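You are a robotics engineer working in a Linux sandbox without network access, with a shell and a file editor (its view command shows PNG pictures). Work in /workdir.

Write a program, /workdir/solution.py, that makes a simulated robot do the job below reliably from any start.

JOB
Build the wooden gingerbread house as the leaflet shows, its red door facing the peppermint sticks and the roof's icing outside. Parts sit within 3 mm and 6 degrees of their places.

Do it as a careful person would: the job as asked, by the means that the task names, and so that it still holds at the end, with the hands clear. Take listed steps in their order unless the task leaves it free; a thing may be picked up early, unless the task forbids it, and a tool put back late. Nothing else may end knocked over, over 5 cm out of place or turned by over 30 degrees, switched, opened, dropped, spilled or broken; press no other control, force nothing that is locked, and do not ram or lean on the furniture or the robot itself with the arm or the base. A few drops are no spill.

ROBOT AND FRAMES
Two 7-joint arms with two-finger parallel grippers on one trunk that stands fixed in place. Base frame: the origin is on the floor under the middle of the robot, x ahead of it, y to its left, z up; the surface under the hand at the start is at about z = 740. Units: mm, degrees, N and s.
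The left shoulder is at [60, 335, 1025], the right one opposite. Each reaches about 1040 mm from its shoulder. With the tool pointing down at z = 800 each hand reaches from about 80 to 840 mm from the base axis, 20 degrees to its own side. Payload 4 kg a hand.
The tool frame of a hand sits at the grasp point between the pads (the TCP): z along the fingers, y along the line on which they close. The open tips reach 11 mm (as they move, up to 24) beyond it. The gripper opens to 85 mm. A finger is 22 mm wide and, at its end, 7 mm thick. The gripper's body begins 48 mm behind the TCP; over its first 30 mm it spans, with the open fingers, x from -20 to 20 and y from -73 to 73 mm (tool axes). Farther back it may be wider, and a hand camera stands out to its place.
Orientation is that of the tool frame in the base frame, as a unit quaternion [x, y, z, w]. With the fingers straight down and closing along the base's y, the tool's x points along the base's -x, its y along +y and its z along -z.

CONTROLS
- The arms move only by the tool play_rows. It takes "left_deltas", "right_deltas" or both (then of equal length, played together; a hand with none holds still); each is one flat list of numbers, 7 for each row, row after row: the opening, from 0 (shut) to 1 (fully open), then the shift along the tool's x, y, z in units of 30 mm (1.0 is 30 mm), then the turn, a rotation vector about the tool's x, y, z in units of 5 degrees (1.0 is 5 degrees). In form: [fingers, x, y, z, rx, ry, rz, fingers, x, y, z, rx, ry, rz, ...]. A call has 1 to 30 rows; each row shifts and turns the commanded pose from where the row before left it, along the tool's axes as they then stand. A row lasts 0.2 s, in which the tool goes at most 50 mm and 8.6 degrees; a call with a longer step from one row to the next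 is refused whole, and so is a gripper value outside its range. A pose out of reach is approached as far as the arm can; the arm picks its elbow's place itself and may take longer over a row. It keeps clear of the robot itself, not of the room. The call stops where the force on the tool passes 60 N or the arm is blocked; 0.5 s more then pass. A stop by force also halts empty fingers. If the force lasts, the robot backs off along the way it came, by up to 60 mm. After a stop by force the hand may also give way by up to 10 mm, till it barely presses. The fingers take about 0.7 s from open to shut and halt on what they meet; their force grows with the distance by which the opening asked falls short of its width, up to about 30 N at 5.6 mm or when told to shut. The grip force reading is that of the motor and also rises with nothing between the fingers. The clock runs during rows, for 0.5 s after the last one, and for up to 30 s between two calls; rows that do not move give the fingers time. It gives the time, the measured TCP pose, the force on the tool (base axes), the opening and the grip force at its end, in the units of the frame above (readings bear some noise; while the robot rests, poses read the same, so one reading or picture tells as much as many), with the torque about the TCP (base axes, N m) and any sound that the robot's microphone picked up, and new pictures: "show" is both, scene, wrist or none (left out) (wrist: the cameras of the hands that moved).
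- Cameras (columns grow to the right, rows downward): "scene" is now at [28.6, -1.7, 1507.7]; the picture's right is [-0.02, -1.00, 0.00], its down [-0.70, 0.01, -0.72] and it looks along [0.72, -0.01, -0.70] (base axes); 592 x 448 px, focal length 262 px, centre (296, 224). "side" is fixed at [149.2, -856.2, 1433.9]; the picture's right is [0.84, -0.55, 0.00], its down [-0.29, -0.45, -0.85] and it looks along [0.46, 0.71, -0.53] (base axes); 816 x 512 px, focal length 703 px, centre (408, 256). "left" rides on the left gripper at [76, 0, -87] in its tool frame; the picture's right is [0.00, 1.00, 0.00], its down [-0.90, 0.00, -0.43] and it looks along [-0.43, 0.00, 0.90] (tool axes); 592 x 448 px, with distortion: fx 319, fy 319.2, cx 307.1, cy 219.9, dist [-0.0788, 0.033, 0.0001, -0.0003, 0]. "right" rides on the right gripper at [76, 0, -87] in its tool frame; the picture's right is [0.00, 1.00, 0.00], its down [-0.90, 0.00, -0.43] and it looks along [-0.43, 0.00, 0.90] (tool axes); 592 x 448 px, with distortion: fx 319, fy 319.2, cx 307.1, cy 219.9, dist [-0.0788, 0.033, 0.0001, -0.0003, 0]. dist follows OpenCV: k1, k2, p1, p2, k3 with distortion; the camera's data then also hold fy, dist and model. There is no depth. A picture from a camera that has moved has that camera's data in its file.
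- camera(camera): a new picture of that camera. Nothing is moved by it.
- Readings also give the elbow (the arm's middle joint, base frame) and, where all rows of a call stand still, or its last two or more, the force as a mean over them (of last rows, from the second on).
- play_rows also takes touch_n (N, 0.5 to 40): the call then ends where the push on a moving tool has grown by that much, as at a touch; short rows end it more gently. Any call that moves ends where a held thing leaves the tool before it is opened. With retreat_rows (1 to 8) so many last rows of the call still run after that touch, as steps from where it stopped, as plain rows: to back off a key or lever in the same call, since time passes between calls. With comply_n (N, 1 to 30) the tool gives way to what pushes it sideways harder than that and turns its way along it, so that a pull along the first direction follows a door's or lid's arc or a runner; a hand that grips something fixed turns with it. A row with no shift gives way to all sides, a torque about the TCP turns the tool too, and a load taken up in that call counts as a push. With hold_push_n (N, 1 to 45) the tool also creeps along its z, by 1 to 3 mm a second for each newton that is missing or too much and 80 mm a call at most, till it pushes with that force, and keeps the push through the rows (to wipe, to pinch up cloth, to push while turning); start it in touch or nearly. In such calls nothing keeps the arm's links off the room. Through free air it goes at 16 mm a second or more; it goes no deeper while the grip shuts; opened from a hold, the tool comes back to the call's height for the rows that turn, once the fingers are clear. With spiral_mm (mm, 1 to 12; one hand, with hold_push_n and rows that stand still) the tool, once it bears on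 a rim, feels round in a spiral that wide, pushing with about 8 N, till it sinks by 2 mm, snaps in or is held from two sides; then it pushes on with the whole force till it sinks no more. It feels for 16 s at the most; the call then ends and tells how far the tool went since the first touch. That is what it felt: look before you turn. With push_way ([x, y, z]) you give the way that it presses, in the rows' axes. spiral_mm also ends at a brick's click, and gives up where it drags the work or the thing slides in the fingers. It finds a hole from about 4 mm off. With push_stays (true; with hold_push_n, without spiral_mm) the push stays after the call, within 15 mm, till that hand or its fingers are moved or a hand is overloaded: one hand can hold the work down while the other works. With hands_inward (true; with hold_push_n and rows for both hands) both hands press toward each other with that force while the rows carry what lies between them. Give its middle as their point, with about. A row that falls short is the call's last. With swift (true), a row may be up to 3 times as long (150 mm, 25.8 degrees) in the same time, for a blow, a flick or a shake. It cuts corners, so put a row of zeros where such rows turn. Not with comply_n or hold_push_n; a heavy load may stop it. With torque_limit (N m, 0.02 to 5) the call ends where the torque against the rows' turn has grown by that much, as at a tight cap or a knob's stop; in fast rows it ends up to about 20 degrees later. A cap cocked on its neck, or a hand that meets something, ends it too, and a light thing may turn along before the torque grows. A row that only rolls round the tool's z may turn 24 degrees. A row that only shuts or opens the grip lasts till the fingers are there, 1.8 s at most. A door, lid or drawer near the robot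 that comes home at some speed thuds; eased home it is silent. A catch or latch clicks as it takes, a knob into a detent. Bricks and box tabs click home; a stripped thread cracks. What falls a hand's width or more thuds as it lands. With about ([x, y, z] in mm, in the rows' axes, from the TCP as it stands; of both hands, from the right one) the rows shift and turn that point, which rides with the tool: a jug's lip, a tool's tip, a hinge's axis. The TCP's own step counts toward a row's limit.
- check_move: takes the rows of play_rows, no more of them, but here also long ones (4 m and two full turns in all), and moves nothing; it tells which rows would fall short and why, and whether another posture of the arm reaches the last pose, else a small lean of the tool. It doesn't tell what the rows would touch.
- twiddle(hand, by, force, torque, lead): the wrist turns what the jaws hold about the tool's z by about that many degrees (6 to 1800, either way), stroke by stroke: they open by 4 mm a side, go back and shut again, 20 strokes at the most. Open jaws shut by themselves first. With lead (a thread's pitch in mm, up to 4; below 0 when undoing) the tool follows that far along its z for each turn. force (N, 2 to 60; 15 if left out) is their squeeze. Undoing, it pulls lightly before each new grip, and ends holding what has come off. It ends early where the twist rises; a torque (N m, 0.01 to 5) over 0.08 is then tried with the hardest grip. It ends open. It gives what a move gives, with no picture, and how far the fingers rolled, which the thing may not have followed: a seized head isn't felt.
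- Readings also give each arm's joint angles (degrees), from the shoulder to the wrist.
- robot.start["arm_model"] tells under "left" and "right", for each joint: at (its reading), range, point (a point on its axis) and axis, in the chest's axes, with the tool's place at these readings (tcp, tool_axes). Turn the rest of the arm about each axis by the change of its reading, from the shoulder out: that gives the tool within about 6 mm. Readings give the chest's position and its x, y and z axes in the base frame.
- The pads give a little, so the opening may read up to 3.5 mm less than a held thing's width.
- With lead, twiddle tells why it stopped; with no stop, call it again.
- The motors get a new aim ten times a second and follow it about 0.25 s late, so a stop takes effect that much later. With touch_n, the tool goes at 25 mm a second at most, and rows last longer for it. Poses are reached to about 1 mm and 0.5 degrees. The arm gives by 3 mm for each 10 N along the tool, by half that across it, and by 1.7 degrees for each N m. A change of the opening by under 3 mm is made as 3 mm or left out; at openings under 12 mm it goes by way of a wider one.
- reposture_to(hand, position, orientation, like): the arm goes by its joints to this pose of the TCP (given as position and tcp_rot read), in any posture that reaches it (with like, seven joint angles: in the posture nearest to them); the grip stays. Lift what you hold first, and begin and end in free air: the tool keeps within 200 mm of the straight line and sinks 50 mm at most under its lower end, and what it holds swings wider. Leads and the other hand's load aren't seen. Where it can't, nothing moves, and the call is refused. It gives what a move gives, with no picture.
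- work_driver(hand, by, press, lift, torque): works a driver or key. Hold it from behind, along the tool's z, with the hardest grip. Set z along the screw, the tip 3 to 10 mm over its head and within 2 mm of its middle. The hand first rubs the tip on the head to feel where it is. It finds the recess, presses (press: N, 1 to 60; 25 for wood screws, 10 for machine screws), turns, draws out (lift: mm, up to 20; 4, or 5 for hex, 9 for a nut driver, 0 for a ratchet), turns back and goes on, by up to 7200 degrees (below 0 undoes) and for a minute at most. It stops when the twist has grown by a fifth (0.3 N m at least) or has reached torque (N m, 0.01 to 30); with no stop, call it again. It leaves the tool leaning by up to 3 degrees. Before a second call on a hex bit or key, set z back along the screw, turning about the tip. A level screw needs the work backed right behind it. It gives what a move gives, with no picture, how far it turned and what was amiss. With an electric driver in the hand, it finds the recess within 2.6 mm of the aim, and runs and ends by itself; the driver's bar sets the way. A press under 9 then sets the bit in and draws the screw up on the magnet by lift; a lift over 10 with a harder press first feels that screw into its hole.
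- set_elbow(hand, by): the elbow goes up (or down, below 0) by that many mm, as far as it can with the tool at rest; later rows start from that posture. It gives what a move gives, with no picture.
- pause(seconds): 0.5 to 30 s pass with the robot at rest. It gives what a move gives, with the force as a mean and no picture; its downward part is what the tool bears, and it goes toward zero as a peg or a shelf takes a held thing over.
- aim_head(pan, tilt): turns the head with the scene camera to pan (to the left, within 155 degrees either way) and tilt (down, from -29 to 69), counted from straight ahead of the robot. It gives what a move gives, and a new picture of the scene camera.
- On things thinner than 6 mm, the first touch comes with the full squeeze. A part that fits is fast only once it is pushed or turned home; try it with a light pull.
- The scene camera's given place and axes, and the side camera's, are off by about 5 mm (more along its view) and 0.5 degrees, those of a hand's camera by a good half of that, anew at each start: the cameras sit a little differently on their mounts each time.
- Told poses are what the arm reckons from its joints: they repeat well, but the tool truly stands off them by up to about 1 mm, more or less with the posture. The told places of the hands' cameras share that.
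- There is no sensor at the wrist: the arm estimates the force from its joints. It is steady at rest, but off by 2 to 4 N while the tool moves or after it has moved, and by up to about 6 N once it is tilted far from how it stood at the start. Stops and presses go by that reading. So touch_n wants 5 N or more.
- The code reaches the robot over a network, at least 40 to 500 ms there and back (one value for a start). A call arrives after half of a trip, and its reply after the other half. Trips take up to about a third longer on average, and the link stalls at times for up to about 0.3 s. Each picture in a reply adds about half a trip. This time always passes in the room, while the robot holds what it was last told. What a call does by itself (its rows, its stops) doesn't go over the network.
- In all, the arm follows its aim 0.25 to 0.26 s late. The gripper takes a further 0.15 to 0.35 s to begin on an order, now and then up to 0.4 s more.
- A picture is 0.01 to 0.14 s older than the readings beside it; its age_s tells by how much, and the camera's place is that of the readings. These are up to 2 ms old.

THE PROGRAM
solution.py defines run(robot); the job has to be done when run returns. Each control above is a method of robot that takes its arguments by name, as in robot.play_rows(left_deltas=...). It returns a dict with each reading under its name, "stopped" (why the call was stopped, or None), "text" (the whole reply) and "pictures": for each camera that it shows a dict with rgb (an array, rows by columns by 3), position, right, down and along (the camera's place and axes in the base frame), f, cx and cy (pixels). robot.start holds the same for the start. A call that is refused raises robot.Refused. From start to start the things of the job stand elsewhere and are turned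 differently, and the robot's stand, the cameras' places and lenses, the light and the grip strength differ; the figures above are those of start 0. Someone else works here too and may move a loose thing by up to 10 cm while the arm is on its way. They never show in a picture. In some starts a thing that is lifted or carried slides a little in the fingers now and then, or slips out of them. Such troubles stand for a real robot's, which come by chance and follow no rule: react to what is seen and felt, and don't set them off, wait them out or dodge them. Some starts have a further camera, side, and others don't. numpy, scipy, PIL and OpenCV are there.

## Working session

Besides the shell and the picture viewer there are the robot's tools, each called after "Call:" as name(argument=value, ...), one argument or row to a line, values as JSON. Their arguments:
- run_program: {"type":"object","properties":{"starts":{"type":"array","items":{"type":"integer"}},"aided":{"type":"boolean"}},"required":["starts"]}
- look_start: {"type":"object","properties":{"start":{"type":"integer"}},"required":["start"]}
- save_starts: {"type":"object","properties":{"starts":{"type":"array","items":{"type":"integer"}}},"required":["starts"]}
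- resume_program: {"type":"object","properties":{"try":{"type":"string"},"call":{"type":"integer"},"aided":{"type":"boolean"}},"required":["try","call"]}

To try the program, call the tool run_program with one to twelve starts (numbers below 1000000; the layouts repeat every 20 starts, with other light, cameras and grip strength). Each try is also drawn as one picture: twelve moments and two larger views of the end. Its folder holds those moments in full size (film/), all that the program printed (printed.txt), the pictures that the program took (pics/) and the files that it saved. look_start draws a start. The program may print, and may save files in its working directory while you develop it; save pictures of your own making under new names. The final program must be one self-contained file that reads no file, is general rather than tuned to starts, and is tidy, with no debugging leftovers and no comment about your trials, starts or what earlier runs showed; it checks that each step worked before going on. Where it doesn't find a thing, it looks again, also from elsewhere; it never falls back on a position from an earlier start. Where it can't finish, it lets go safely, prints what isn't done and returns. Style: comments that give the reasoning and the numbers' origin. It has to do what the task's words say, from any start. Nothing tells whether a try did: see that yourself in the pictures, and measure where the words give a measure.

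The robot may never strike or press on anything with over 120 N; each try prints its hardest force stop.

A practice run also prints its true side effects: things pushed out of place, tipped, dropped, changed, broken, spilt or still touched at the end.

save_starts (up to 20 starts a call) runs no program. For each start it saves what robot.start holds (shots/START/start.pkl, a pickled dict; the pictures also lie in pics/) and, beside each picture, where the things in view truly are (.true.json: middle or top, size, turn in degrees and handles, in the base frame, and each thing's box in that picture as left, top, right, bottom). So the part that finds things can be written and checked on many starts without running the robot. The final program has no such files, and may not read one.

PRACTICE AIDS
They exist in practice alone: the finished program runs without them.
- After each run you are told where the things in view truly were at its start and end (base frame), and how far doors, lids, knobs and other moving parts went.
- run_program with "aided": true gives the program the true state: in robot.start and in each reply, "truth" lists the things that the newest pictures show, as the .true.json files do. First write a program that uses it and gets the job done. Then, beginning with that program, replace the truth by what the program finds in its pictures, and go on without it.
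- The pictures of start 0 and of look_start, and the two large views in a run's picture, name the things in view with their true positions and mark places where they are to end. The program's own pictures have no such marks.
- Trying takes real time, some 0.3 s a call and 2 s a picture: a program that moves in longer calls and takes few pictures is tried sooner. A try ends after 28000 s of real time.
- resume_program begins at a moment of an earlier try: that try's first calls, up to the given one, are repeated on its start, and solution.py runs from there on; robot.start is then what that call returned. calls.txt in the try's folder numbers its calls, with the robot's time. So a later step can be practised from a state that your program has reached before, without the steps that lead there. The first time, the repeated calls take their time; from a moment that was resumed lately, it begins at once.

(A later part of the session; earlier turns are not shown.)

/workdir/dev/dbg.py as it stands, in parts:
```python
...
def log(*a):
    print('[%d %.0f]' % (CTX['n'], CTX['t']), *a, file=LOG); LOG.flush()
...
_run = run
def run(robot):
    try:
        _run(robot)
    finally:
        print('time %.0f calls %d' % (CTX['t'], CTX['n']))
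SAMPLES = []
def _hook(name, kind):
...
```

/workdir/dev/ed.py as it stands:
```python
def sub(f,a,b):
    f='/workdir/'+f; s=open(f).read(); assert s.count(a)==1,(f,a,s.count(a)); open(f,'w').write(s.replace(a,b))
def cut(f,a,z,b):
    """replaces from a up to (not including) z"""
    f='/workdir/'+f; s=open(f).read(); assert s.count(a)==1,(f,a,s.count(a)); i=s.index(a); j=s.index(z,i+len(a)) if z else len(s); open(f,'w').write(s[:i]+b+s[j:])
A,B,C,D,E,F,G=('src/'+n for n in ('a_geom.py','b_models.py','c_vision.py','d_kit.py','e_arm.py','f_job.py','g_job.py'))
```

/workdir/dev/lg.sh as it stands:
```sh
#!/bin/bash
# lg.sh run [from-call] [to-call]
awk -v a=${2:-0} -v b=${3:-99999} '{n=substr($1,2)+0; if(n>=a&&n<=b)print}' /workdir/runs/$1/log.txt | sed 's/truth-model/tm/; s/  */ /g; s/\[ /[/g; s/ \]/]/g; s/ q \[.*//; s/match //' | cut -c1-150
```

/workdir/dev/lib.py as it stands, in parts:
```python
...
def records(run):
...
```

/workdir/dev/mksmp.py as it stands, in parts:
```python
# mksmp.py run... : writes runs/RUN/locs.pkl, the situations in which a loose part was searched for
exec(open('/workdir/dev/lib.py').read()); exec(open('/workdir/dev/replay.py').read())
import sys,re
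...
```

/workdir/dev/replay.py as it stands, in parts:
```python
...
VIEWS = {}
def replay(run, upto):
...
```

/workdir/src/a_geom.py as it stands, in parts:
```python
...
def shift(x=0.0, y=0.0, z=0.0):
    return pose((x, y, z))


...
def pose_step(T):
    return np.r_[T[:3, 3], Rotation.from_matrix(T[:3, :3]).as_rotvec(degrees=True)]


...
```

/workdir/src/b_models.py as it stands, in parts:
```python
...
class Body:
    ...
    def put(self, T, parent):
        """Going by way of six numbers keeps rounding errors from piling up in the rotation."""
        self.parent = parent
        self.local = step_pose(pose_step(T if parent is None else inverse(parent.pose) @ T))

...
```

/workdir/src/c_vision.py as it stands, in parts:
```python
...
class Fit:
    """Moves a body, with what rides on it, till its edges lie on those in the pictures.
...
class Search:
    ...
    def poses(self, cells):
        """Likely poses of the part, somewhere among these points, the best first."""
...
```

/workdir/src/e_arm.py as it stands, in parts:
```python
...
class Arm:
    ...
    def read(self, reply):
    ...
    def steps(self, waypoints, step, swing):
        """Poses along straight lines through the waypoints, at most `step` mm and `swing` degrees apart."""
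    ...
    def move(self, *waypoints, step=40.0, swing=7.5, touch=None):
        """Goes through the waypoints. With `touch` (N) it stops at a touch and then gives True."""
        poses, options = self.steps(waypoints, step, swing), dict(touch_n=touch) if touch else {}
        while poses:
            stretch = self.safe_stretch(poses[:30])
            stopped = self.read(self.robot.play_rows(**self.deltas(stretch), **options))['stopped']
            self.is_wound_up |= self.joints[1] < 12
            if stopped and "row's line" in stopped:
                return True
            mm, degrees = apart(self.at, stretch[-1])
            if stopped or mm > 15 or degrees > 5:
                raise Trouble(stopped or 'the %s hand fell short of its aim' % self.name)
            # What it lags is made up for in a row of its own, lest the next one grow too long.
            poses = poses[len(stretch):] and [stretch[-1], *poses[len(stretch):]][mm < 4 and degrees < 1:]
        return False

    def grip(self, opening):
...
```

```bash
cd /workdir; cat src/g_*.py
```

```text
# ---------------------------------------------------------------- the job

class Job(Bench):
    """Building the house, and putting right what goes wrong on the way."""

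    # ------------------------------------------------------------ picking

    def take(self, arm, part, grasp):
        """Comes along the tool's axis to the grasp and shuts the fingers on the part; backs off if that fails."""
        goal = part.pose @ grasp.pose
        arm.move(goal @ shift(z=-45))
        touched = arm.move(goal @ shift(z=-10), step=5, touch=10) or arm.move(goal, step=4, touch=10)
        short = pose_step(inverse(arm.at) @ goal)
        if not touched or short[2] < 1.5:
            arm.grip(0)
            if -3.5 < arm.width - grasp.width < 3:
                # The pads centre the part and square it up; along them it stays as it was.
                part.parent, part.local, part.state = arm.hand, step_pose(short * (1, 0, 1, 0, 1, 0)) @ inverse(grasp.pose), 'held'
                arm.load, arm.grasp = part, grasp
                return
            arm.grip(grasp.opening)
        arm.move(goal @ shift(z=-50), step=10)
        raise Trouble('the fingers did not get hold of the %s' % part.name)

    def pick(self, part):
        """Draws a part out of its block."""
        arm = self.arm_for(part.middle)
        if arm.is_wound_up:
            self.park(arm)
        grasp = placing_grasps(part, arm.side)[0]
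        arm.opening = grasp.opening
        view = self.go_over(arm, part.block, lambda: part.pose @ grasp.pose @ shift(z=-50))
        if not self.seems_home(part, [view]):
            if not self.verify(arm, part, [view]):
                return
            arm.opening = grasp.opening
            self.go_over(arm, part.block, lambda: part.pose @ grasp.pose @ shift(z=-50))
        self.take(arm, part, grasp)
        arm.move(lifted(arm.at, TAB + 8), step=7)

    def loose_grasps(self, arm, part):
        """The grasps that fit a loose part as it lies, the most promising first."""
        lying = part.pose

        def room(tool, opening, limit):
            return self.gap(arm, lying @ tool, limit, opening, [part])

        def deepened(tool, width):
            for depth in (12, 8, 5, 3.5, 2.5, 1.5):
                if room(tool @ shift(z=depth), width, 1) > 0.3 and (area := hold(part, tool @ shift(z=depth), width)) > 20:
                    return tool @ shift(z=depth), area
            return tool, 0

        def lean(tool):
            return np.degrees(np.arccos(np.clip(-lying[2, :3] @ tool[:3, 2], -1, 1)))

        options = [(2.5 - 0.1 * abs(arm.side * arm.yaw_and_lean(lying @ grasp.pose)[0] - 90) / 90, grasp)
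                   for grasp in placing_grasps(part, arm.side) if lean(grasp.pose) < 55 and room(grasp.pose, grasp.width, 2) > 1]
        for tool, width in shallow_grasps(part):
            if lean(tool) < 62 and room(tool, width, 1) > 0.3:
                tool, area = deepened(tool, width)
                lever = np.linalg.norm(apply(tool, (0, 0, finger_tip(width))) - part.shape.middle)
                options += [(min(area, 120) / 120 + min(85 - width, 10) / 10 - lever / 200, Grasp(tool @ turn(z=roll), min(85, width + 18), width))
                            for roll in (0, 180) if area]
        rated = []
        for merit, grasp in sorted(options, key=lambda option: lean(option[1].pose) / 70 - option[0]):
            # The fingers come as wide as there is room for; their tips may all but graze the ground.
            for opening in (grasp.opening, min(grasp.opening, grasp.width + 11), min(grasp.opening, grasp.width + 6)):
                spare = min(room(grasp.pose @ shift(z=-back), opening, 5) for back in (3, 12, 25, 50))
                if spare > 1.5 and clearance(gripper(round(opening)), lying @ grasp.pose, [part], 1) > 0.5:
                    break
            else:
                continue
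            grasp = grasp._replace(opening=opening)
            snag = min(clearance(part.shape, pose(share * way_out(part, grasp)) @ lying,
                                 [body for body in self.kit.bodies if body is not part], 0) for share in (0.4, 0.7, 1))
            if snag > -5 and self.open_above(arm, lying @ grasp.pose @ shift(z=-50), 6, opening):
                # The more room the other hand has to take it over, the better.
                direct = 12 if grasp.for_placing else max((room_between(grasp, other) for other in takeovers(part, grasp, -arm.side)[:1]), default=-3)
                yaw = arm.side * arm.yaw_and_lean(lying @ grasp.pose)[0]
                rated.append((merit - lean(grasp.pose) / 70 + spare / 8 + min(opening - grasp.width, 14) / 20 + snag / 5
                              + direct / 10 - abs(yaw - 90) / 600 + self.random.normal(0, 0.1 * part.troubles), grasp))
                if len(rated) > 60:
                    break
        return (grasp for grasp in ranked(rated)
                if grasp.for_placing or takeovers(part, grasp, -arm.side) or stopgaps(part, grasp, arm.side))

    def fetch(self, part):
        """Picks up a loose part, by whatever grasp fits it as it lies."""
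        arm = self.arm_for(part.middle)
        part.is_pinpointed = False
        for grasp in itertools.islice(self.loose_grasps(arm, part), 12):
            arm.opening = grasp.opening
            if self.try_travel(arm, part.pose @ grasp.pose @ shift(z=-50), then=[part.pose @ grasp.pose]):
                break
        else:
            return self.drag(arm, part)
        # From here the camera's errors weigh least; but a single view says little about depth.
        before, view = part.pose, self.look(arm)
        fit = Fit(part, [view], self.kit.bodies, (1.2, 1.2, 0.4, 0.3, 0.3, 0.6), pose(part.middle))
        if fit.count < 25 or fit.match < GOOD_MATCH:
            part.put(before, None)
            if fit.count >= 25 and fit.match < 0.3:
                raise Trouble('the %s no longer lies where it did' % part.name)
        self.take(arm, part, grasp)
        arm.move(pose(way_out(part, grasp)) @ arm.at, step=7)

    def poke(self, arm, part, point, normal, way):
        """Brings the shut fingertips against a part at this point of a face, then moves them by `way`."""
        arm.opening = 0
        corners = [(x, y, finger_tip(0)) for x in (-11, 11) for y in (-6.5, 6.5)]
        for lean, toward, yaw in itertools.product((0, 25, 45), range(0, 360, 45), (90, 0, 180)):
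            tool = hand_pose((0, 0, 0), arm.side * yaw, apply(turn(z=toward), (lean, 0, 0))[:2])
            tips = apply(tool, corners)
            tool = pose(point - tips[tips @ normal < (tips @ normal).min() + 1].mean(0)) @ tool
            start = pose(10 * normal) @ tool
            if (clearance(gripper(0), start, [part], 8) > 7.5 and self.open_above(arm, start @ shift(z=-50), 6, 0)
                    and all(self.gap(arm, T, 3, 0, [part]) > 2.5 for T in (start @ shift(z=-25), start, tool, pose(way) @ tool))
                    and self.try_travel(arm, start @ shift(z=-50), then=[start])):
                arm.move(start, step=10)
                # A face that looks upward is pressed, so that friction takes the part along.
                arm.move(pose(-4 * normal * (normal[2] > 0.5)) @ tool, step=2, touch=5)
                arm.move(pose(way) @ arm.at, step=2, touch=12)
                arm.move(pose(12 * normal) @ arm.at, pose(12 * normal) @ arm.at @ shift(z=-50), step=10)
                return True
        return False

    def drag(self, arm, part):
        """No grasp fits the part where it lies, so it is drawn 30 mm toward more room."""
        others = [body for body in self.kit.bodies if body is not part]
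        standing = [body for body in others if isinstance(body, Part)]

        def merit(way):
            free = min(clearance(part.shape, pose(share * way + 3 * UP) @ part.pose, others, 1) for share in (0.3, 0.6, 1))
            off_board = max(0, abs(apply(inverse(self.kit.board.pose), part.middle + way)[0]) - 110)
            return free + (clearance(part.shape, pose(way) @ part.pose, standing, 40) - off_board) / 15 + self.random.normal(0, 0.7)

        way = max((apply(turn(z=angle), (30, 0, 0)) for angle in range(0, 360, 30)), key=merit)
        points, normals = apply(part.pose, part.shape.skin[0]), part.shape.skin[1] @ part.pose[:3, :3].T
        upward = np.flatnonzero(normals[:, 2] > 0.6)[:15]
        for k in sorted(upward, key=lambda k: np.linalg.norm(points[k] - part.middle - way / 3)):
            if self.poke(arm, part, points[k], normals[k], way):
                part.put(pose(way / 2) @ part.pose, None)
                raise Trouble('the %s had to be drawn clear' % part.name)
        raise Trouble('no finger gets at the %s' % part.name)

    # ------------------------------------------------------------ from hand to hand

    def meetings(self, giver, grasp):
        """Poses of the held part at which the other hand can take it: the hands lean alike, each to its own side."""
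        part = giver.load
        first, second = inverse(part.local), grasp.pose
        inward = unit(first[:3, 2] - second[:3, 2])
        down = first[:3, 2] + second[:3, 2] - 0.05 * first[:3, 0]
        down = unit(down - inward * (down @ inward))
        level = pose(rotation=[giver.side * np.cross(inward, down), -giver.side * inward, -down]) @ pose(-part.shape.middle)
        others = [body for body in self.kit.bodies if body is not part]

        def free(T):
            return (clearance(part.shape, T, others, 25) >= 25 and clearance(giver.hand.shape, T @ first, others, 25) >= 25
                    and all(clearance(gripper(round(grasp.opening)), T @ second @ shift(z=-back), others, 25) >= 25 for back in (0, 90)))

        # The part is held as low as may be, and over the board, in case it falls.
        for swing in ((0, 0, 0), (0, -20, 0), (0, 0, 25), (0, 0, -25), (20, 0, 0), (-20, 0, 0)):
            spots = (self.kit.board.pose @ shift(x, y, z) @ turn(*swing) @ level
                     for z in range(70, 330, 20) for y in (0, giver.side * 130, -giver.side * 130) for x in (-60, 30))
            yield from itertools.islice(filter(free, spots), 1)

    def hand_over(self, giver):
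        """Passes the part to the other hand, which takes it for placing or else so that it can pass it back for that."""
        part, taker = giver.load, self.other(giver)
        self.park(taker)
        held = giver.grasp._replace(pose=inverse(part.local))
        for grasp in takeovers(part, held, taker.side)[:3] or stopgaps(part, held, giver.side):
            taker.opening = grasp.opening
            if any(taker.can_follow(taker.between(taker.at, T @ grasp.pose @ shift(z=-90)), [T @ grasp.pose])
                   and self.try_travel(giver, T @ inverse(part.local))
                   and self.try_travel(taker, part.pose @ grasp.pose @ shift(z=-90)) for T in self.meetings(giver, grasp)):
                break
        else:
            raise Trouble('the hands cannot meet to pass the %s' % part.name)
        try:
            views = [self.look(giver), self.look(taker)]
            if not self.pinpoint(part, views):
                raise Trouble('the %s is not seen in the fingers' % part.name)
            if room_between(held._replace(pose=inverse(part.local)), grasp) < 1.5:
                raise Trouble('the %s has turned in the fingers' % part.name)
            taker.move(part.pose @ grasp.pose @ shift(z=-45))
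            views.append(self.look(taker))
            Fit(part, views, self.kit.bodies, (1, 1, 1, 1, 1, 1), part.pose @ pose(part.shape.middle))
            # The giver's views tell how the part is turned; where it is for the taker, the taker's own tell better.
            Fit(part, views[1:], self.kit.bodies, (1, 1, 0.5, 0.1, 0.1, 0.1), part.pose @ grasp.pose @ shift(z=15))
            self.take(taker, part, grasp)
        except Trouble:
            taker.move(taker.at @ shift(z=-60))
            raise
        giver.load = None
        giver.grip(held.opening)
        giver.move(giver.at @ shift(z=-25), step=6)
        giver.move(giver.at @ shift(z=-50))
        self.measure_hold(taker, [self.look(giver), self.look(taker)])
        self.park(giver)

    def measure_hold(self, arm, views):
        """How the part sits in the fingers. It lies flat between the pads, so the views only have to tell the rest."""
        part, before = arm.load, arm.load.pose
        round_part = 1.5 if part.is_round else 0.2
        fit = Fit(part, views, self.kit.bodies, (0.6, 0.1, 1, round_part / 3, 1.5, round_part), arm.at @ shift(z=15))
        if fit.match < 0.5:
            part.put(before, arm.hand)

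    # ------------------------------------------------------------ placing

    def look_at_load(self, arm):
        """Looks at the base and at how the part sits in the fingers; gives how far it has slid down.

        From the hand's camera a slide looks much like a shift sideways, and a turn of a degree
        is within the view's error; so the part counts as unmoved unless a move fits clearly better.
        """
        part, view = arm.load, self.look(arm)
        held, trials = part.pose, []
        across = arm.at[:3, 1]
        down = unit(np.cross(np.cross(across, -UP), across))        # the steepest way along the pads
        frame = pose(apply(arm.at, (0, 0, 12)), np.c_[np.cross(across, down), across, down])
        for slide, swing, penalty in ((0, 0.25, 0), (0, 1.5, 0.08), (4, 1, 0.08), (8, 1, 0.08), (12, 1, 0.08), (16, 1, 0.08)):
            part.put(pose(slide * down) @ held, arm.hand)
            fit = Fit(part, [view], self.kit.bodies, (0.3, 0.3, 2, 0.3, swing, 0.3), frame)
            trials.append((fit.match - penalty * (abs(fit.step[4]) < 1.6 or slide > 0), part.pose))
        match, seen = max(trials, key=lambda trial: trial[0])
        seen = seen if match > 0.55 else held
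        part.put(seen, arm.hand)
        if self.follow(self.kit.base, view) > 8:
            raise Trouble('the snow base has been moved')
        return held[2, 3] - seen[2, 3]

    def choose_place(self, arm, part):
        """Of the part's like poses on the base, the one that leaves the opened hand most room."""
        def cost(place):
            tool = self.kit.base.pose @ place @ inverse(part.local)
            yaw = arm.side * arm.yaw_and_lean(tool)[0]
            return abs(yaw - 80) / 100 + (yaw < -25) * 20 - self.gap(arm, tool, 8, arm.grasp.opening, [self.kit.base])
        return min((part.place @ turn(z=yaw) for yaw in part.turns), key=cost)

    def let_go(self, arm, place, opening):
        part, arm.load = arm.load, None
        part.parent, part.local, part.state = self.kit.base, place, 'placed'
        arm.grip(opening)

    def insert(self, arm, part):
        """Sets a part's tab, peg or tenon into its hole."""
        base, place = self.kit.base, self.choose_place(arm, part)
        depth = 27 if part.kind == 'chimney' else TAB

        def tool(height, aside=(0, 0), yaw=0.0):
            return base.pose @ shift(*aside, height) @ place @ turn(z=yaw) @ inverse(part.local)

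        # A wall has only 1 mm to spare on each side between the gables, so it comes down askew;
        # the ornaments come down a little away from the roof's overhang and the gables' hooks.
        askew = 30 * arm.side * (part.kind == 'wall')
        away = 12 * unit(place[:2, 3] - (HOUSE_X, 0)) * (part.kind in ('stick', 'tree', 'gumdrop'))
        self.go_over(arm, base, lambda: tool(depth + ROOM, away, askew))
        arm.move(tool(arm.at[2, 3] - tool(0)[2, 3], away, askew), tool(depth + ROOM, away, askew), step=20)
        arm.move(tool(depth + ROOM), swing=5)
        slid = self.look_at_load(arm)

        def feel(aside):
            """Lowers the part till it touches; gives how far above home it is if it never slid."""
            start = min(arm.at[2, 3] - tool(0)[2, 3], depth + 10)
            if not arm.move(tool(start + 1, aside), tool(depth + 4, aside), step=4, touch=8):
                arm.move(tool(depth + 2, aside), tool(-4 - max(slid, 0), aside), step=3, touch=8)
            return arm.at[2, 3] - tool(0)[2, 3] + slid

        # Chamfers lead it in from 1.2 mm off, so the tries lie 1.8 mm apart. If it has slid down the
        # fingers, home feels like the rim; then the touches on the true rim tell the two apart.
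        tries = [(0, 0), (0, 0), *circle(0, 0, 1.8, 6), *circle(0, 0, 3.4, 10), (0, 0)]
        touches = []
        while tries:
            aside = tries.pop(0)
            height = feel(aside)
            touches.append((height, aside))
            rim = max(touch[0] for touch in touches)
            if height < max(3.5, rim - 7.5):
                break
            deepest, there = min(touches, key=lambda touch: touch[0])
            if len(touches) == 1 and height < depth - 3:
                tries.insert(0, 4 * unit(place[:2, 0] * np.sign(place[:2, 0] @ (away + 0.1))))
            elif deepest < rim - 7.5 and len(touches) < 30:
                tries.insert(0, there)
            arm.move(lifted(arm.at, depth + 4), step=7)
        else:
            # Its hold was misjudged; passing it from hand to hand measures that anew.
            arm.grasp = arm.grasp._replace(for_placing=False)
            arm.move(tool(depth + ROOM), tool(depth + ROOM, away, askew), step=7, swing=5)
            raise Trouble('the %s does not go into its hole' % part.name)
        self.let_go(arm, place, arm.grasp.opening)
        arm.move(arm.at @ shift(z=-50), step=15)

    def lay_roof(self, arm, part):
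        """Stands a panel in the hooks and lowers it on one finger, since the other would be trapped under it."""
        base, side = self.kit.base, np.sign(part.place[1, 3])

        def tool(height):
            # 1 mm up the slope, from where it slides into the hooks by itself.
            return base.pose @ roof_place(side, 75) @ shift(0.6, 0, height + 0.8) @ inverse(part.local)

        self.go_over(arm, base, lambda: tool(30))
        arm.move(tool(30), step=20)
        slid = self.look_at_load(arm)
        if not arm.move(tool(20), tool(10), step=4, touch=6):
            arm.move(tool(6), tool(-6 - max(slid, 0)), step=2, touch=5)
        # The hooks' tips are 6 mm above their corners.
        if arm.at[2, 3] - tool(0)[2, 3] > 4:
            arm.grasp = arm.grasp._replace(for_placing=part.troubles % 3 < 2)
            arm.move(tool(30), step=7)
            raise Trouble('the %s does not go down into the hooks' % part.name)
        standing = base.pose @ roof_place(side, 75)
        grip = inverse(standing) @ arm.at
        self.let_go(arm, part.place, 24)
        # The upper edge rests on the inner pad, ever nearer its tip. The second panel falls the last
        # 7 degrees, as the finger would otherwise press on the first.
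        arc = [(68, 21), (60, 13), (53, 9), (47, 6), (42, 6), (40, 6)]
        if sum(other.kind == 'roof' for other in self.kit.on(base)) > 1:
            arc = arc[:4]
        waypoints = []
        for slope, overlap in arc:
            edge = apply(inverse(roof_place(side, 75)) @ roof_place(side, slope), (PLATE / 2, 0, ROOF_LENGTH - TAB))
            waypoints.append(standing @ pose((edge[0] - 12, grip[1, 3], edge[2] + finger_tip(24) - overlap), grip[:3, :3]))
        arm.move(*waypoints, step=4)
        arm.move(arm.at @ shift(z=-11), step=3)
        arm.move(lifted(arm.at, 50), step=15)

    def straighten(self, part):
        """A gable has 6 degrees of play in its slot and stays leaning once it is past 4; a finger pushes it back."""
        home, part.is_pinpointed = self.kit.base.pose @ part.place, False
        normal = home[:3, 0] * np.sign(home[:3, 0] @ part.pose[:3, 2])
        arm = self.arm_for(part.middle + (0, 50 * (-1) ** part.troubles, 0))
        for y, z in ((0, 100), (48 * arm.side, 45), (0, 60)):
            upright = apply(home, (0, y, z)) + normal * PLATE / 2
            leaning = normal * (normal @ (apply(part.pose, (0, y, z)) - apply(home, (0, y, z))) + 1)
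            if self.poke(arm, part, upright + leaning, normal, -leaning):
                part.parent, part.local, part.state = self.kit.base, part.place, 'placed'
                return self.verify(arm, part, [self.look(arm)])
        raise Trouble('no finger gets at the leaning %s' % part.name)

    # ------------------------------------------------------------ the whole

    def prepare(self, attempt):
        """Finds the kit and calibrates the hands' cameras on it; later attempts look with the head turned."""
        pan = (0, 20, -20)[attempt % 3]
        self.find_kit((self.robot.aim_head(pan=pan, tilt=52) if attempt else self.robot.start)['pictures']['scene'])
        for arm in self.arms:
            self.park(arm)
        self.calibrate(self.right)
        self.park(self.right)
        self.calibrate(self.left, self.kit.base.pose)

    def inspect(self):
        """Looks the house over from three sides; what isn't in its place afterwards counts as loose or lost."""
        base = self.kit.base
        arm = self.left if self.left.at[1, 3] - base.middle[1] < base.middle[1] - self.right.at[1, 3] else self.right
        self.park(self.other(arm))
        views = self.look_round(arm, apply(base.pose, (0, 0, 40)), (260, 320, 380))
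        self.follow(base, views[0])
        return all(self.verify(arm, part, views) for part in self.kit.on(base))

    def advance(self, part):
        """Takes the part one step toward its place."""
        if part.state == 'waiting':
            self.pick(part)
        elif part.state == 'lost':
            self.find(part)
        elif part.state == 'loose':
            mm, degrees = part.off(self.kit.base.pose @ part.place)
            if not part.is_pinpointed:
                self.look_closely(part, self.close_views(self.arm_for(part.middle), part))
            elif part.kind == 'gable' and mm < 8 and degrees < 8:
                self.straighten(part)
            else:
                self.fetch(part)
        else:
            arm = self.left if self.left.load is part else self.right
            if not arm.grasp.for_placing:
                return self.hand_over(arm)
            self.park(self.other(arm))
            (self.lay_roof if part.kind == 'roof' else self.insert)(arm, part)
            if not self.verify(arm, part, [self.look(arm)]):
                raise Trouble('the %s does not sit in its place' % part.name)

    def build(self):
        """Works through the leaflet's steps. All is inspected before the roof goes on, before the chimney, and at the end."""
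        for attempt in range(6):
            try:
                self.prepare(attempt)
                break
            except (Trouble, self.robot.Refused) as trouble:
                print('%s; looking again' % trouble)
        else:
            raise Failure('the kit was not found')
        inspected = None
        for _ in range(150):
            to_do = [part for part in self.kit.parts if part.state != 'placed']
            part = next((arm.load for arm in self.arms if arm.load), to_do[0] if to_do else None)
            due = part is None or part.state == 'waiting' and part.name in ('right roof panel', 'chimney')
            try:
                if due and inspected != len(to_do):
                    inspected = len(to_do) if self.inspect() else None
                elif part:
                    self.advance(part)
                else:
                    return
            except (Trouble, self.robot.Refused) as trouble:
                print('%s; trying again' % trouble)
                part = part or self.kit.parts[-1]
                part.troubles += 1
                if part.troubles > 12:
                    raise Failure('the %s gave trouble too often' % part.name) from trouble
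        raise Failure('the parts do not stay in their places')

    def set_down(self, arm):
        """Lowers what the hand holds onto its block and lets go there."""
        part = arm.load
        way = apply(part.block.pose, part.seat[:3, 3]) - part.middle
        self.try_travel(arm, pose(way) @ arm.at, stay_high=True)
        lowest = apply(part.pose, part.shape.corners)[:, 2].min()
        arm.move(lifted(arm.at, self.kit.table.pose[2, 3] - lowest), step=5, touch=6)
        arm.load, part.state = None, 'loose'
        part.put(part.pose, None)
        arm.grip(arm.grasp.opening)
        arm.move(arm.at @ shift(z=-50), step=15)

    def clear_hands(self):
        for arm in sorted(self.arms, key=lambda arm: bool(arm.load)):
            with contextlib.suppress(Trouble, self.robot.Refused):
                if arm.load:
                    self.set_down(arm)
                self.park(arm)


def run(robot):
    job = Job(robot)
    try:
        job.build()
        print('The house is built.')
    except Failure as failure:
        print('Not finished: %s. Not in place: %s.' % (failure, ', '.join(p.name for p in job.kit.parts if p.state != 'placed') or 'unsure'))
    job.clear_hands()
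```

```bash
cd /workdir; cat > /tmp/e.py <<'EOF'
exec(open('/workdir/dev/ed.py').read())
cut(E,"            # What it lags is made up for in a row of its own","        return False\n\n    def grip","""            poses = poses[len(stretch):]
            poses[:1] = self.steps(poses[:1], step, swing)      # what it lags must not make the next row too long
""")
sub('dev/dbg.py',"""        _run(robot)
    finally:""","""        _run(robot)
    except Exception as e:
        log('CRASH', traceback.format_exc()); print('CRASH', repr(e)[:200])
    finally:""")
EOF
python /tmp/e.py; ls runs/016_start57 runs/016_start57/pics; cat runs/016_start57/printed.txt | head -20; dev/lg.sh 016_start57 | head -40; cat dev/pv.py dev/replay.py dev/lib.py dev/tr.py
```

```text
runs/016_start57:
calls.txt
film
film.png
log.txt
pics
printed.txt
rec.pkl
solution.py

runs/016_start57/pics:
000_left.json
000_left.png
000_right.json
000_right.png
000_scene.json
000_scene.png
000_side.json
000_side.png
013_right.json
013_right.png
014_scene.json
014_scene.png
015_scene.json
015_scene.png
016_scene.json
016_scene.png
017_scene.json
017_scene.png
018_scene.json
018_scene.png
the snow base is not where it was seen; looking again
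the snow base is not to be seen; looking again
the snow base is not to be seen; looking again
the snow base is not to be seen; looking again
the snow base is not to be seen; looking again
the snow base is not to be seen; looking again
Not finished: the kit was not found. Not in place: window gable, door gable, right wall, left wall, right roof panel, left roof panel, chimney, left stick, right stick, left tree, right tree, red gumdrop, yellow gumdrop, green gumdrop.
time 35 calls 17
[2 5] move left at [438. 318.3 1014.4] err [0. 0.3 0.4] 0.16 w 85.1
[5 12] move right at [437.6 -302.3 1013.9] err [-0.4 -0.3 -0.1] 0.16 w 85.1
[6 14] calibrate right
[8 18] move right at [409. 25.8 863.8] err [1. 0.48 -0.2] 0.20 w 50.6
[10 20] fit snow base 0.42 n 386 [0.37 -2.64 -1.09 -0. -0.2 0.23] tm [-1.4 10.64 1.09] yaw -90.0 tilt 0
[10 20] TROUBLE in calibrate the snow base is not where it was seen
[17 35] move right at [437.26 -303.22 1011.3] err [-0.74 -1.22 -2.7] 0.49 w 50.6
# pv.py run out call... : montage of the pictures of these calls
exec(open('/workdir/dev/lib.py').read())
import sys
R=records(sys.argv[1]); ims=[]
for c in sys.argv[3:]:
    for cam,p in R[int(c)][2]['pictures'].items(): ims.append(label(p['rgb'][:,:,::-1].copy(),f'{c} {cam}'))
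mont(ims,3,sys.argv[2])
# replays a recorded run through the current library; job is left at the state of call `upto`
class Stop(BaseException): pass
class Replay:
    class Refused(Exception): pass
    def __init__(s, run, upto):
        s.R = records(run); s.start = s.R[0][2]; s.k = 0; s.upto = upto
    def __getattr__(s, name):
        def call(**kw):
            while True:
                if s.k >= s.upto or s.k + 1 >= len(s.R): raise Stop()
                s.k += 1
                n, k, r = s.R[s.k]
                if n == name: break
                if name == 'check_move': s.k -= 1; return dict(text='')
                if n != 'check_move': print('MISMATCH', s.k, n, name); raise Stop()
            if isinstance(r, tuple): raise s.Refused(r[1])
            return r
        return call
VIEWS = {}
def replay(run, upto):
    robot = Replay(run, upto); job = Job(robot)
    look = job.look
    def look2(arm):
        v = look(arm); VIEWS[robot.k] = v; return v
    job.look = look2
    try: job.build()
    except Stop: pass
    return job
def keep_state(job, name):
    B = [job.kit.board, *job.kit.holders, *job.kit.parts]
    pickle.dump(([(b.name, b.local, b.parent.name if b.parent else None, getattr(b, 'state', None)) for b in B],
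                 {k: (v.__dict__ | dict(hands=[(h.shape.corners[:, 1].max(), h.pose) for h in v.hands])) for k, v in list(VIEWS.items())[-8:]}), open(name, 'wb'))
import glob,pickle,json,time
for f in sorted(glob.glob('/workdir/src/[a-y]_*.py')): exec(compile(open(f).read(),f,'exec'),globals())
np.set_printoptions(suppress=True, precision=2, linewidth=200)
def loadpic(f):
    d=json.load(open(f.replace('.png','.json'))); d['rgb']=cv2.imread(f)[:,:,::-1].copy(); return d
def draw(view, edges=(), sc=2, gamma=0.8, crop=None):
    im=(255*(np.clip(view.raw[:,:,::-1],0,255)/255.)**gamma).astype(np.uint8)
    im=cv2.resize(im,None,fx=sc,fy=sc,interpolation=cv2.INTER_CUBIC)
    for e in edges:
        if e.view is not view: continue
        for p,f,m in zip(e.pixels,e.found,e.merit):
            ok=((m>0)&(abs(f)<1)).any()
            cv2.circle(im,tuple(np.round(((p+.5)*sc-.5)*16).astype(int)),16,(0,255,0) if ok else (255,0,255),-1,cv2.LINE_AA,4)
    if crop: im=im[crop[1]*sc:crop[3]*sc,crop[0]*sc:crop[2]*sc]
    return im
def render(view, scene):
    u,v=np.meshgrid(np.arange(view.size[0]),np.arange(view.size[1]))
    d,o,p,c=cast(view,np.c_[u.ravel(),v.ravel()].astype(float),scene)
    return c.reshape(*u.shape,3)[:,:,::-1].astype(np.uint8), o.reshape(u.shape)
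def mont(ims,cols,out):
    h=max(i.shape[0] for i in ims); w=max(i.shape[1] for i in ims)
    ims=[cv2.copyMakeBorder(i,0,h-i.shape[0],0,w-i.shape[1],0) for i in ims]
    while len(ims)%cols: ims.append(np.zeros_like(ims[0]))
    cv2.imwrite(out,np.vstack([np.hstack(ims[r:r+cols]) for r in range(0,len(ims),cols)]))
def label(im,t):
    im=np.ascontiguousarray(im); cv2.putText(im,str(t),(4,14),0,0.5,(0,255,255),1); return im
def rectify(view,T,ur,vr,res=8,grid=10,gamma=0.7):
    """plane x=0 of T, y to the right (flipped if seen from -x), z up"""
    us=np.arange(ur[0],ur[1],1/res);vs=np.arange(vr[1],vr[0],-1/res)
    U,V=np.meshgrid(us,vs)
    q=view.project(apply(T,np.stack([0*U,U,V],-1))).astype(np.float32)
    im=cv2.remap(view.raw[:,:,::-1],q,None,cv2.INTER_CUBIC)
    im=(255*(np.clip(im,0,255)/255.)**gamma).astype(np.uint8)
    if grid:
        ov=im.copy()
        for a in np.arange(np.ceil(ur[0]/grid)*grid,ur[1],grid):
            x=int(round((a-ur[0])*res)); cv2.line(ov,(x,0),(x,im.shape[0]),(255,255,0),1)
            for o in (im,ov): cv2.putText(o,str(int(a)),(x+2,12),0,0.4,(0,255,255),1)
        for a in np.arange(np.ceil(vr[0]/grid)*grid,vr[1],grid):
            y=int(round((vr[1]-a)*res)); cv2.line(ov,(0,y),(im.shape[1],y),(255,255,0),1)
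            for o in (im,ov): cv2.putText(o,str(int(a)),(2,y-2),0,0.4,(0,255,255),1)
        im=cv2.addWeighted(im,0.75,ov,0.25,0)
    return im
def records(run):
    out=[]
    with open(f'/workdir/runs/{run}/rec.pkl','rb') as f:
        while True:
            try: n,kw,r=pickle.load(f)
            except EOFError: break
            if isinstance(r,dict) and r.get('pictures'):
                for p in r['pictures'].values(): p['rgb']=cv2.imdecode(p['rgb'],-1)
            out.append((n,kw,r))
    return out
def pictures(run):
    """list of dict(cam,pic,tool{left,right},width{},truth)"""
    out=[];last=None
    for i,(n,kw,r) in enumerate(records(run)):
        if not isinstance(r,dict): continue
        if 'left_position' in r: last=r
        if n!='start':
            for cam,p in (r.get('pictures') or {}).items():
                out.append(dict(call=i,cam=cam,pic=p,truth=r.get('truth'),tool={a:pose(last[a+'_position'],Rotation.from_quat(last[a+'_tcp_rot']).as_matrix()) for a in ('left','right')},width={a:last[a+'_grip_width'] for a in ('left','right')}))
    return out
# tr.py run name... : changes of the truth over the calls
exec(open('/workdir/dev/lib.py').read())
import sys
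last={}
for i,(n,kw,r) in enumerate(records(sys.argv[1])):
    if isinstance(r,dict) and r.get('pictures'):
        for name in sys.argv[2:]:
            now=sorted((tuple(int(c) for c in t['centre']),int(t['yaw']),t['tilt']) for t in r.get('truth') or [] if name in t['name'])
            new=[x for x in now if x not in last.get(name,[])]
            if new: print(i,name,*new)
            if now: last[name]=now if len(now)>=len(last.get(name,[])) else last[name]+now
```

```bash
cd /workdir; python dev/pv.py 016_start57 /tmp/a.png 0 10 11 12 13; cat runs/016_start57/calls.txt | cut -c1-150
```

```text
1 1.1 s check_move
2 4.6 s play_rows
3 7.4 s reposture_to
4 7.6 s check_move
5 11.9 s play_rows
6 13.9 s reposture_to
7 14.2 s check_move
8 18.3 s play_rows
9 19.5 s pause
10 19.7 s camera
11 21.4 s aim_head
12 23.9 s aim_head
13 26.2 s aim_head
14 28.5 s aim_head
15 31.1 s aim_head
16 32.2 s check_move
17 35.3 s play_rows
```

View /tmp/a.png

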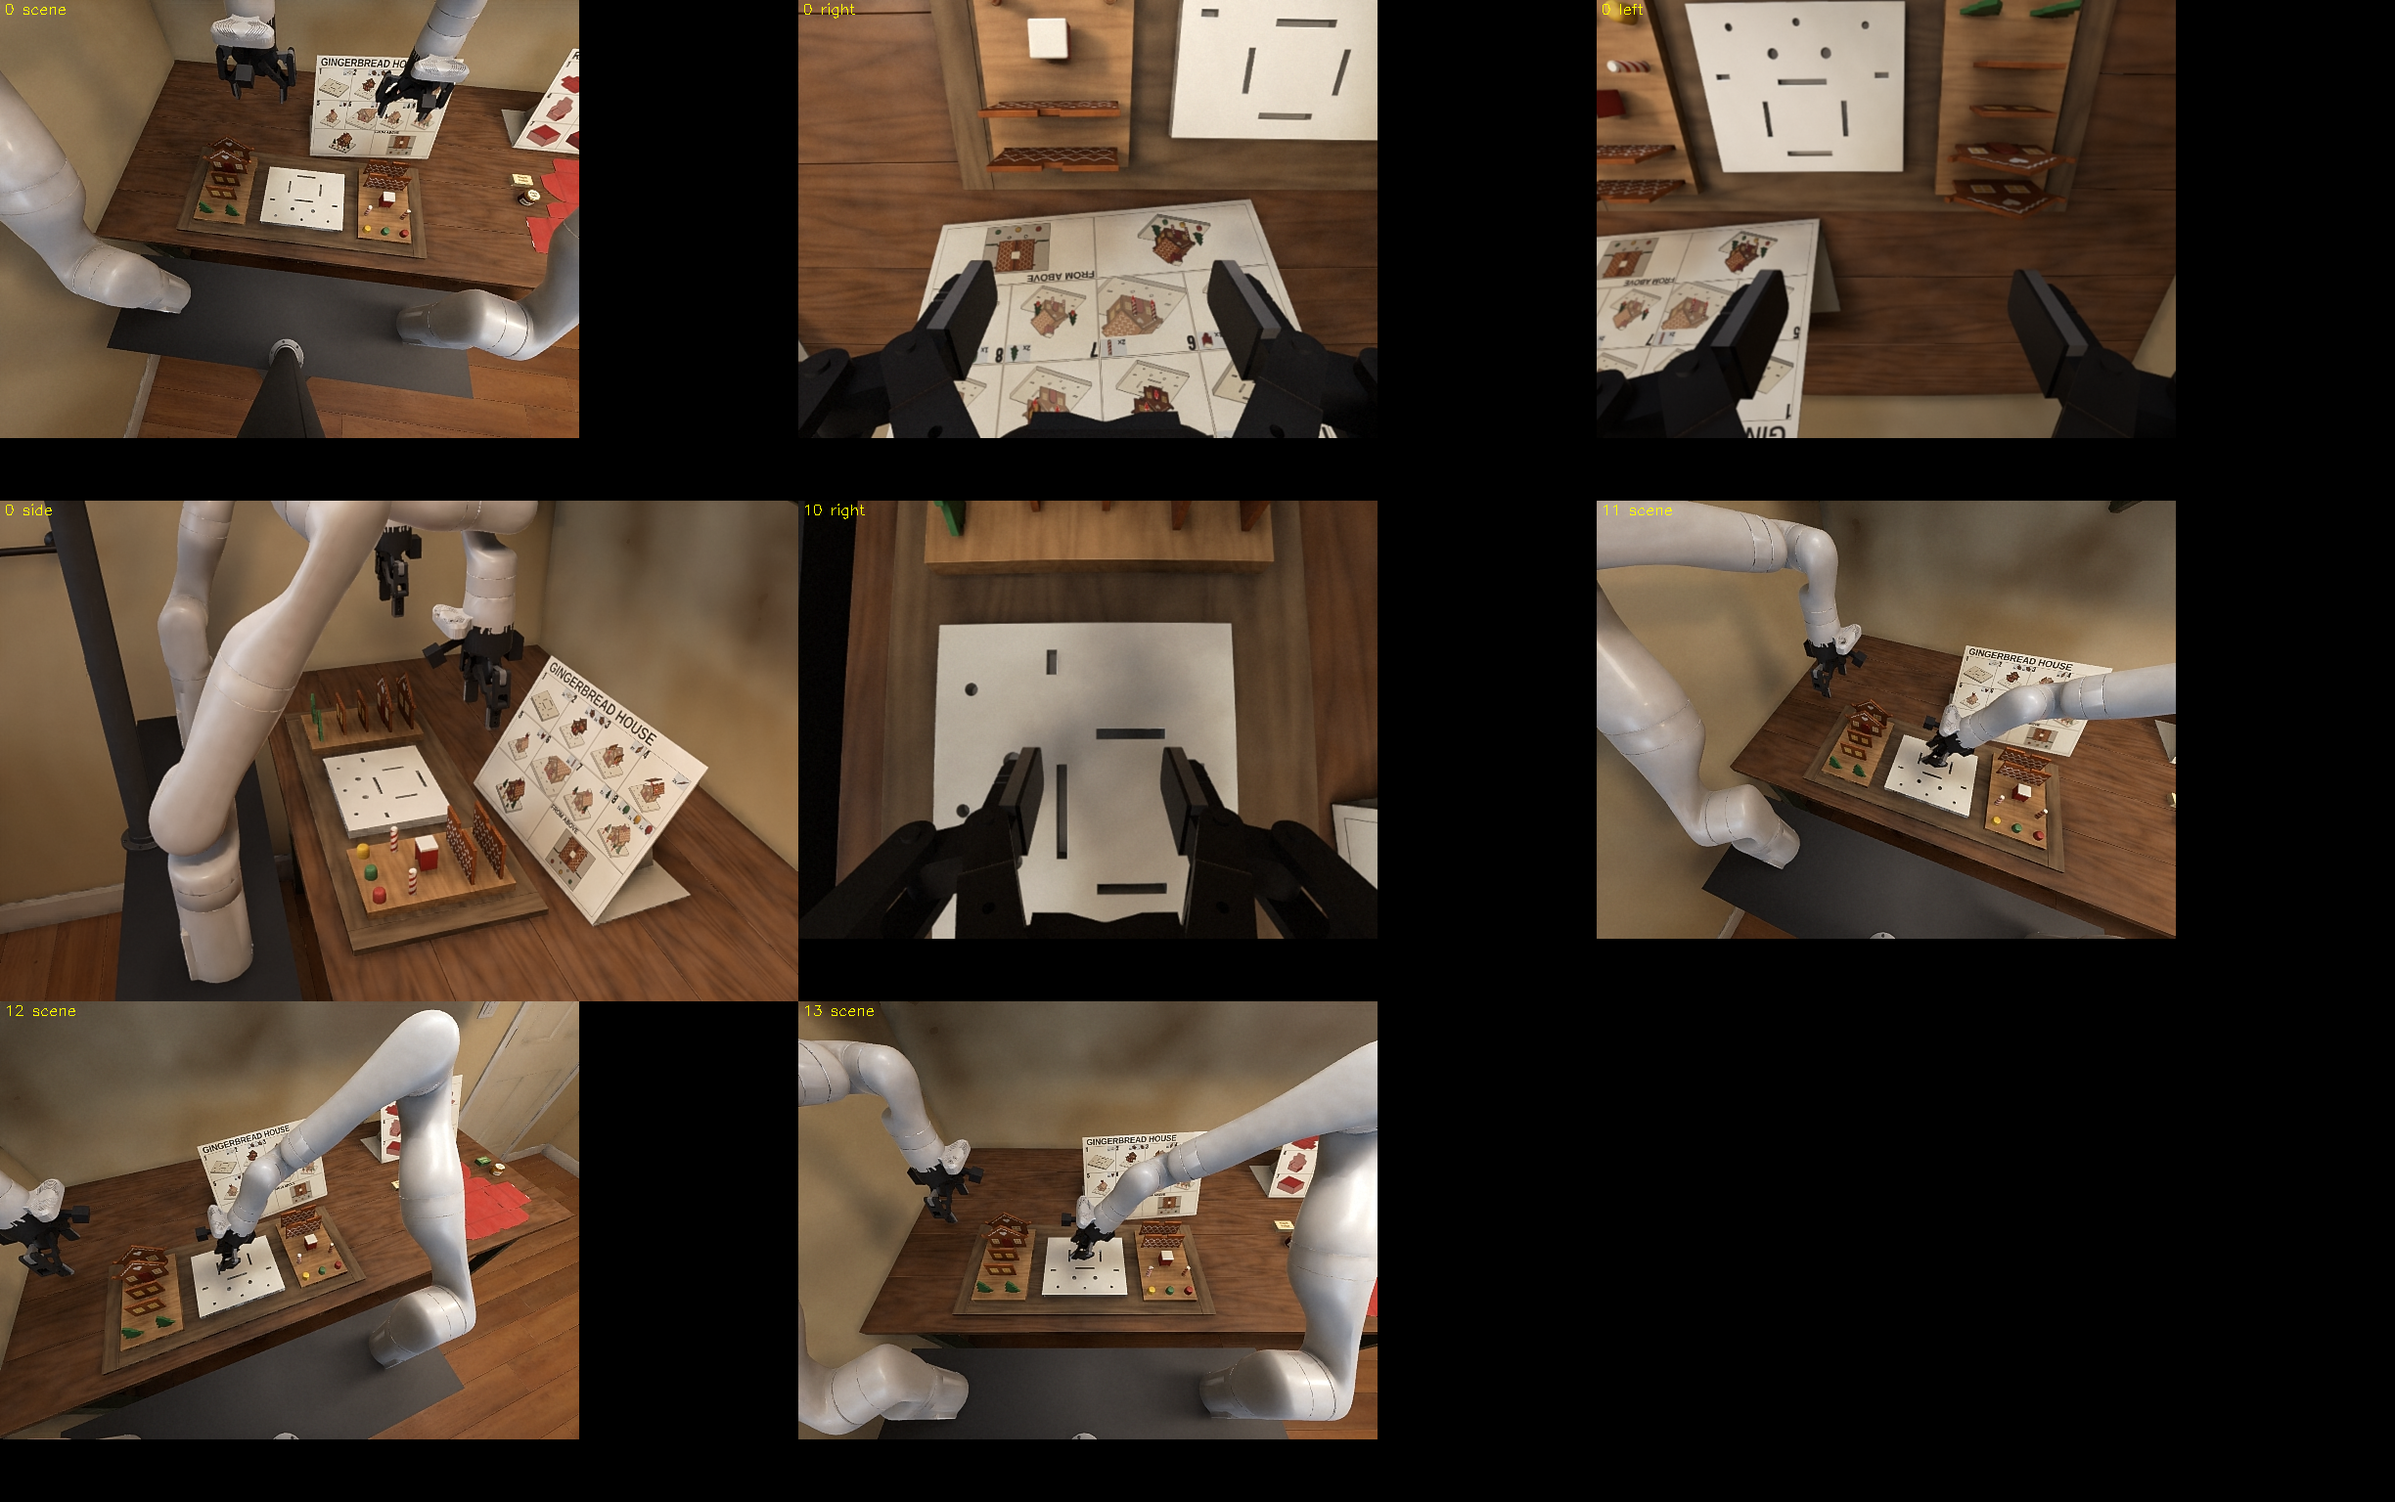

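```bash
cd /workdir; cat > dev/t25.py <<'EOF'
exec(open('/workdir/dev/lib.py').read()); exec(open('/workdir/dev/replay.py').read())
_sw=sweep
def sweep(view,body,*a):
    b=pose_step(body.pose); r=_sw(view,body,*a); print('sweep',b,'->',pose_step(body.pose),r); return r
job=replay('016_start57',10)
print([ (t['name'],t['centre'],t['yaw']) for t in records('016_start57')[10][2]['truth'] if 'base' in t['name']])
v=VIEWS[10]; base=job.kit.base; T=base.pose
for dy in (-12,-8,-4,0,4,8,12):
    base.put(shift(0,dy)@T,None)
    f=Fit(base,[v],job.kit.bodies,(5,5,5,.5,.5,2),reaches=(12,6,3)); print(dy,f.match,f.count,pose_step(base.pose))
EOF
python dev/t25.py
```

```text
sweep [500.   0. 774.   0.   0.   0.] -> [400.   0. 774.   0.   0.   0.] 0.8462783277798579
sweep [400.   0. 774.   0.   0.   0.] -> [408.   8. 774.   0.   0.   0.] 0.9494589829068149
sweep [408.   8. 774.   0.   0.   0.] -> [400.  -8. 774.   0.   0.   0.] 0.9086297017027867
the snow base is not where it was seen; looking again
[('snow base', [399.0, 0.0, 764.0], -90.0)]
-12 0.4051724137931034 348 [400.39 -19.96 772.92  -0.02  -0.2    0.21]
-8 0.4114285714285714 350 [400.42 -20.35 772.97  -0.04  -0.2    0.24]
-4 0.4265536723163842 354 [400.4  -14.35 772.86   0.03  -0.19   0.23]
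0 0.4170984455958549 386 [400.37 -10.64 772.91  -0.    -0.2    0.23]
4 0.9818181818181818 440 [400.31   2.06 772.81   0.02  -0.15   0.19]
8 0.9818181818181818 440 [400.31   2.06 772.81   0.02  -0.15   0.19]
12 0.9818181818181818 440 [400.31   2.06 772.81   0.01  -0.15   0.19]
```

```bash
cd /workdir; for s in 46 47 48 49 50 51 52 53 54 58 59; do echo "== $s"; grep -E "TROUBLE|ELBOW|STOPPED|SOUND|CHECK|look_closely|find|straighten" runs/016_start$s/log.txt | cut -c1-170 | head -12; done
```

```text
== 46
== 47
[1 0] CHECK left hand would fall short: row 4, 5 (row 4: joint 6, 7 at its end (1 is at the shoulder); short by 12.0 mm and 22.0 degrees; another posture of the arm reach
[259 403] CHECK right hand would fall short: row 2, 3 (row 2: the arm is stretched; short by 6.0 mm and 3.0 degrees; no clear posture reaches the last pose from here; it 
== 48
== 49
[166 244] look_closely right roof panel
[166 244]   -> look_closely True
[210 315] look_closely left roof panel
[210 315]   -> look_closely True
== 50
== 51
== 52
== 53
== 54
== 58
== 59
[4 10] CHECK right hand would fall short: row 5, 6 (row 5: joint 6, 7 at its end (1 is at the shoulder); short by 8.0 mm and 12.0 degrees; another posture of the arm reac
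[175 305] look_closely door gable
[175 305]   -> look_closely True
[175 305] straighten door gable
[183 324]   -> straighten True
```

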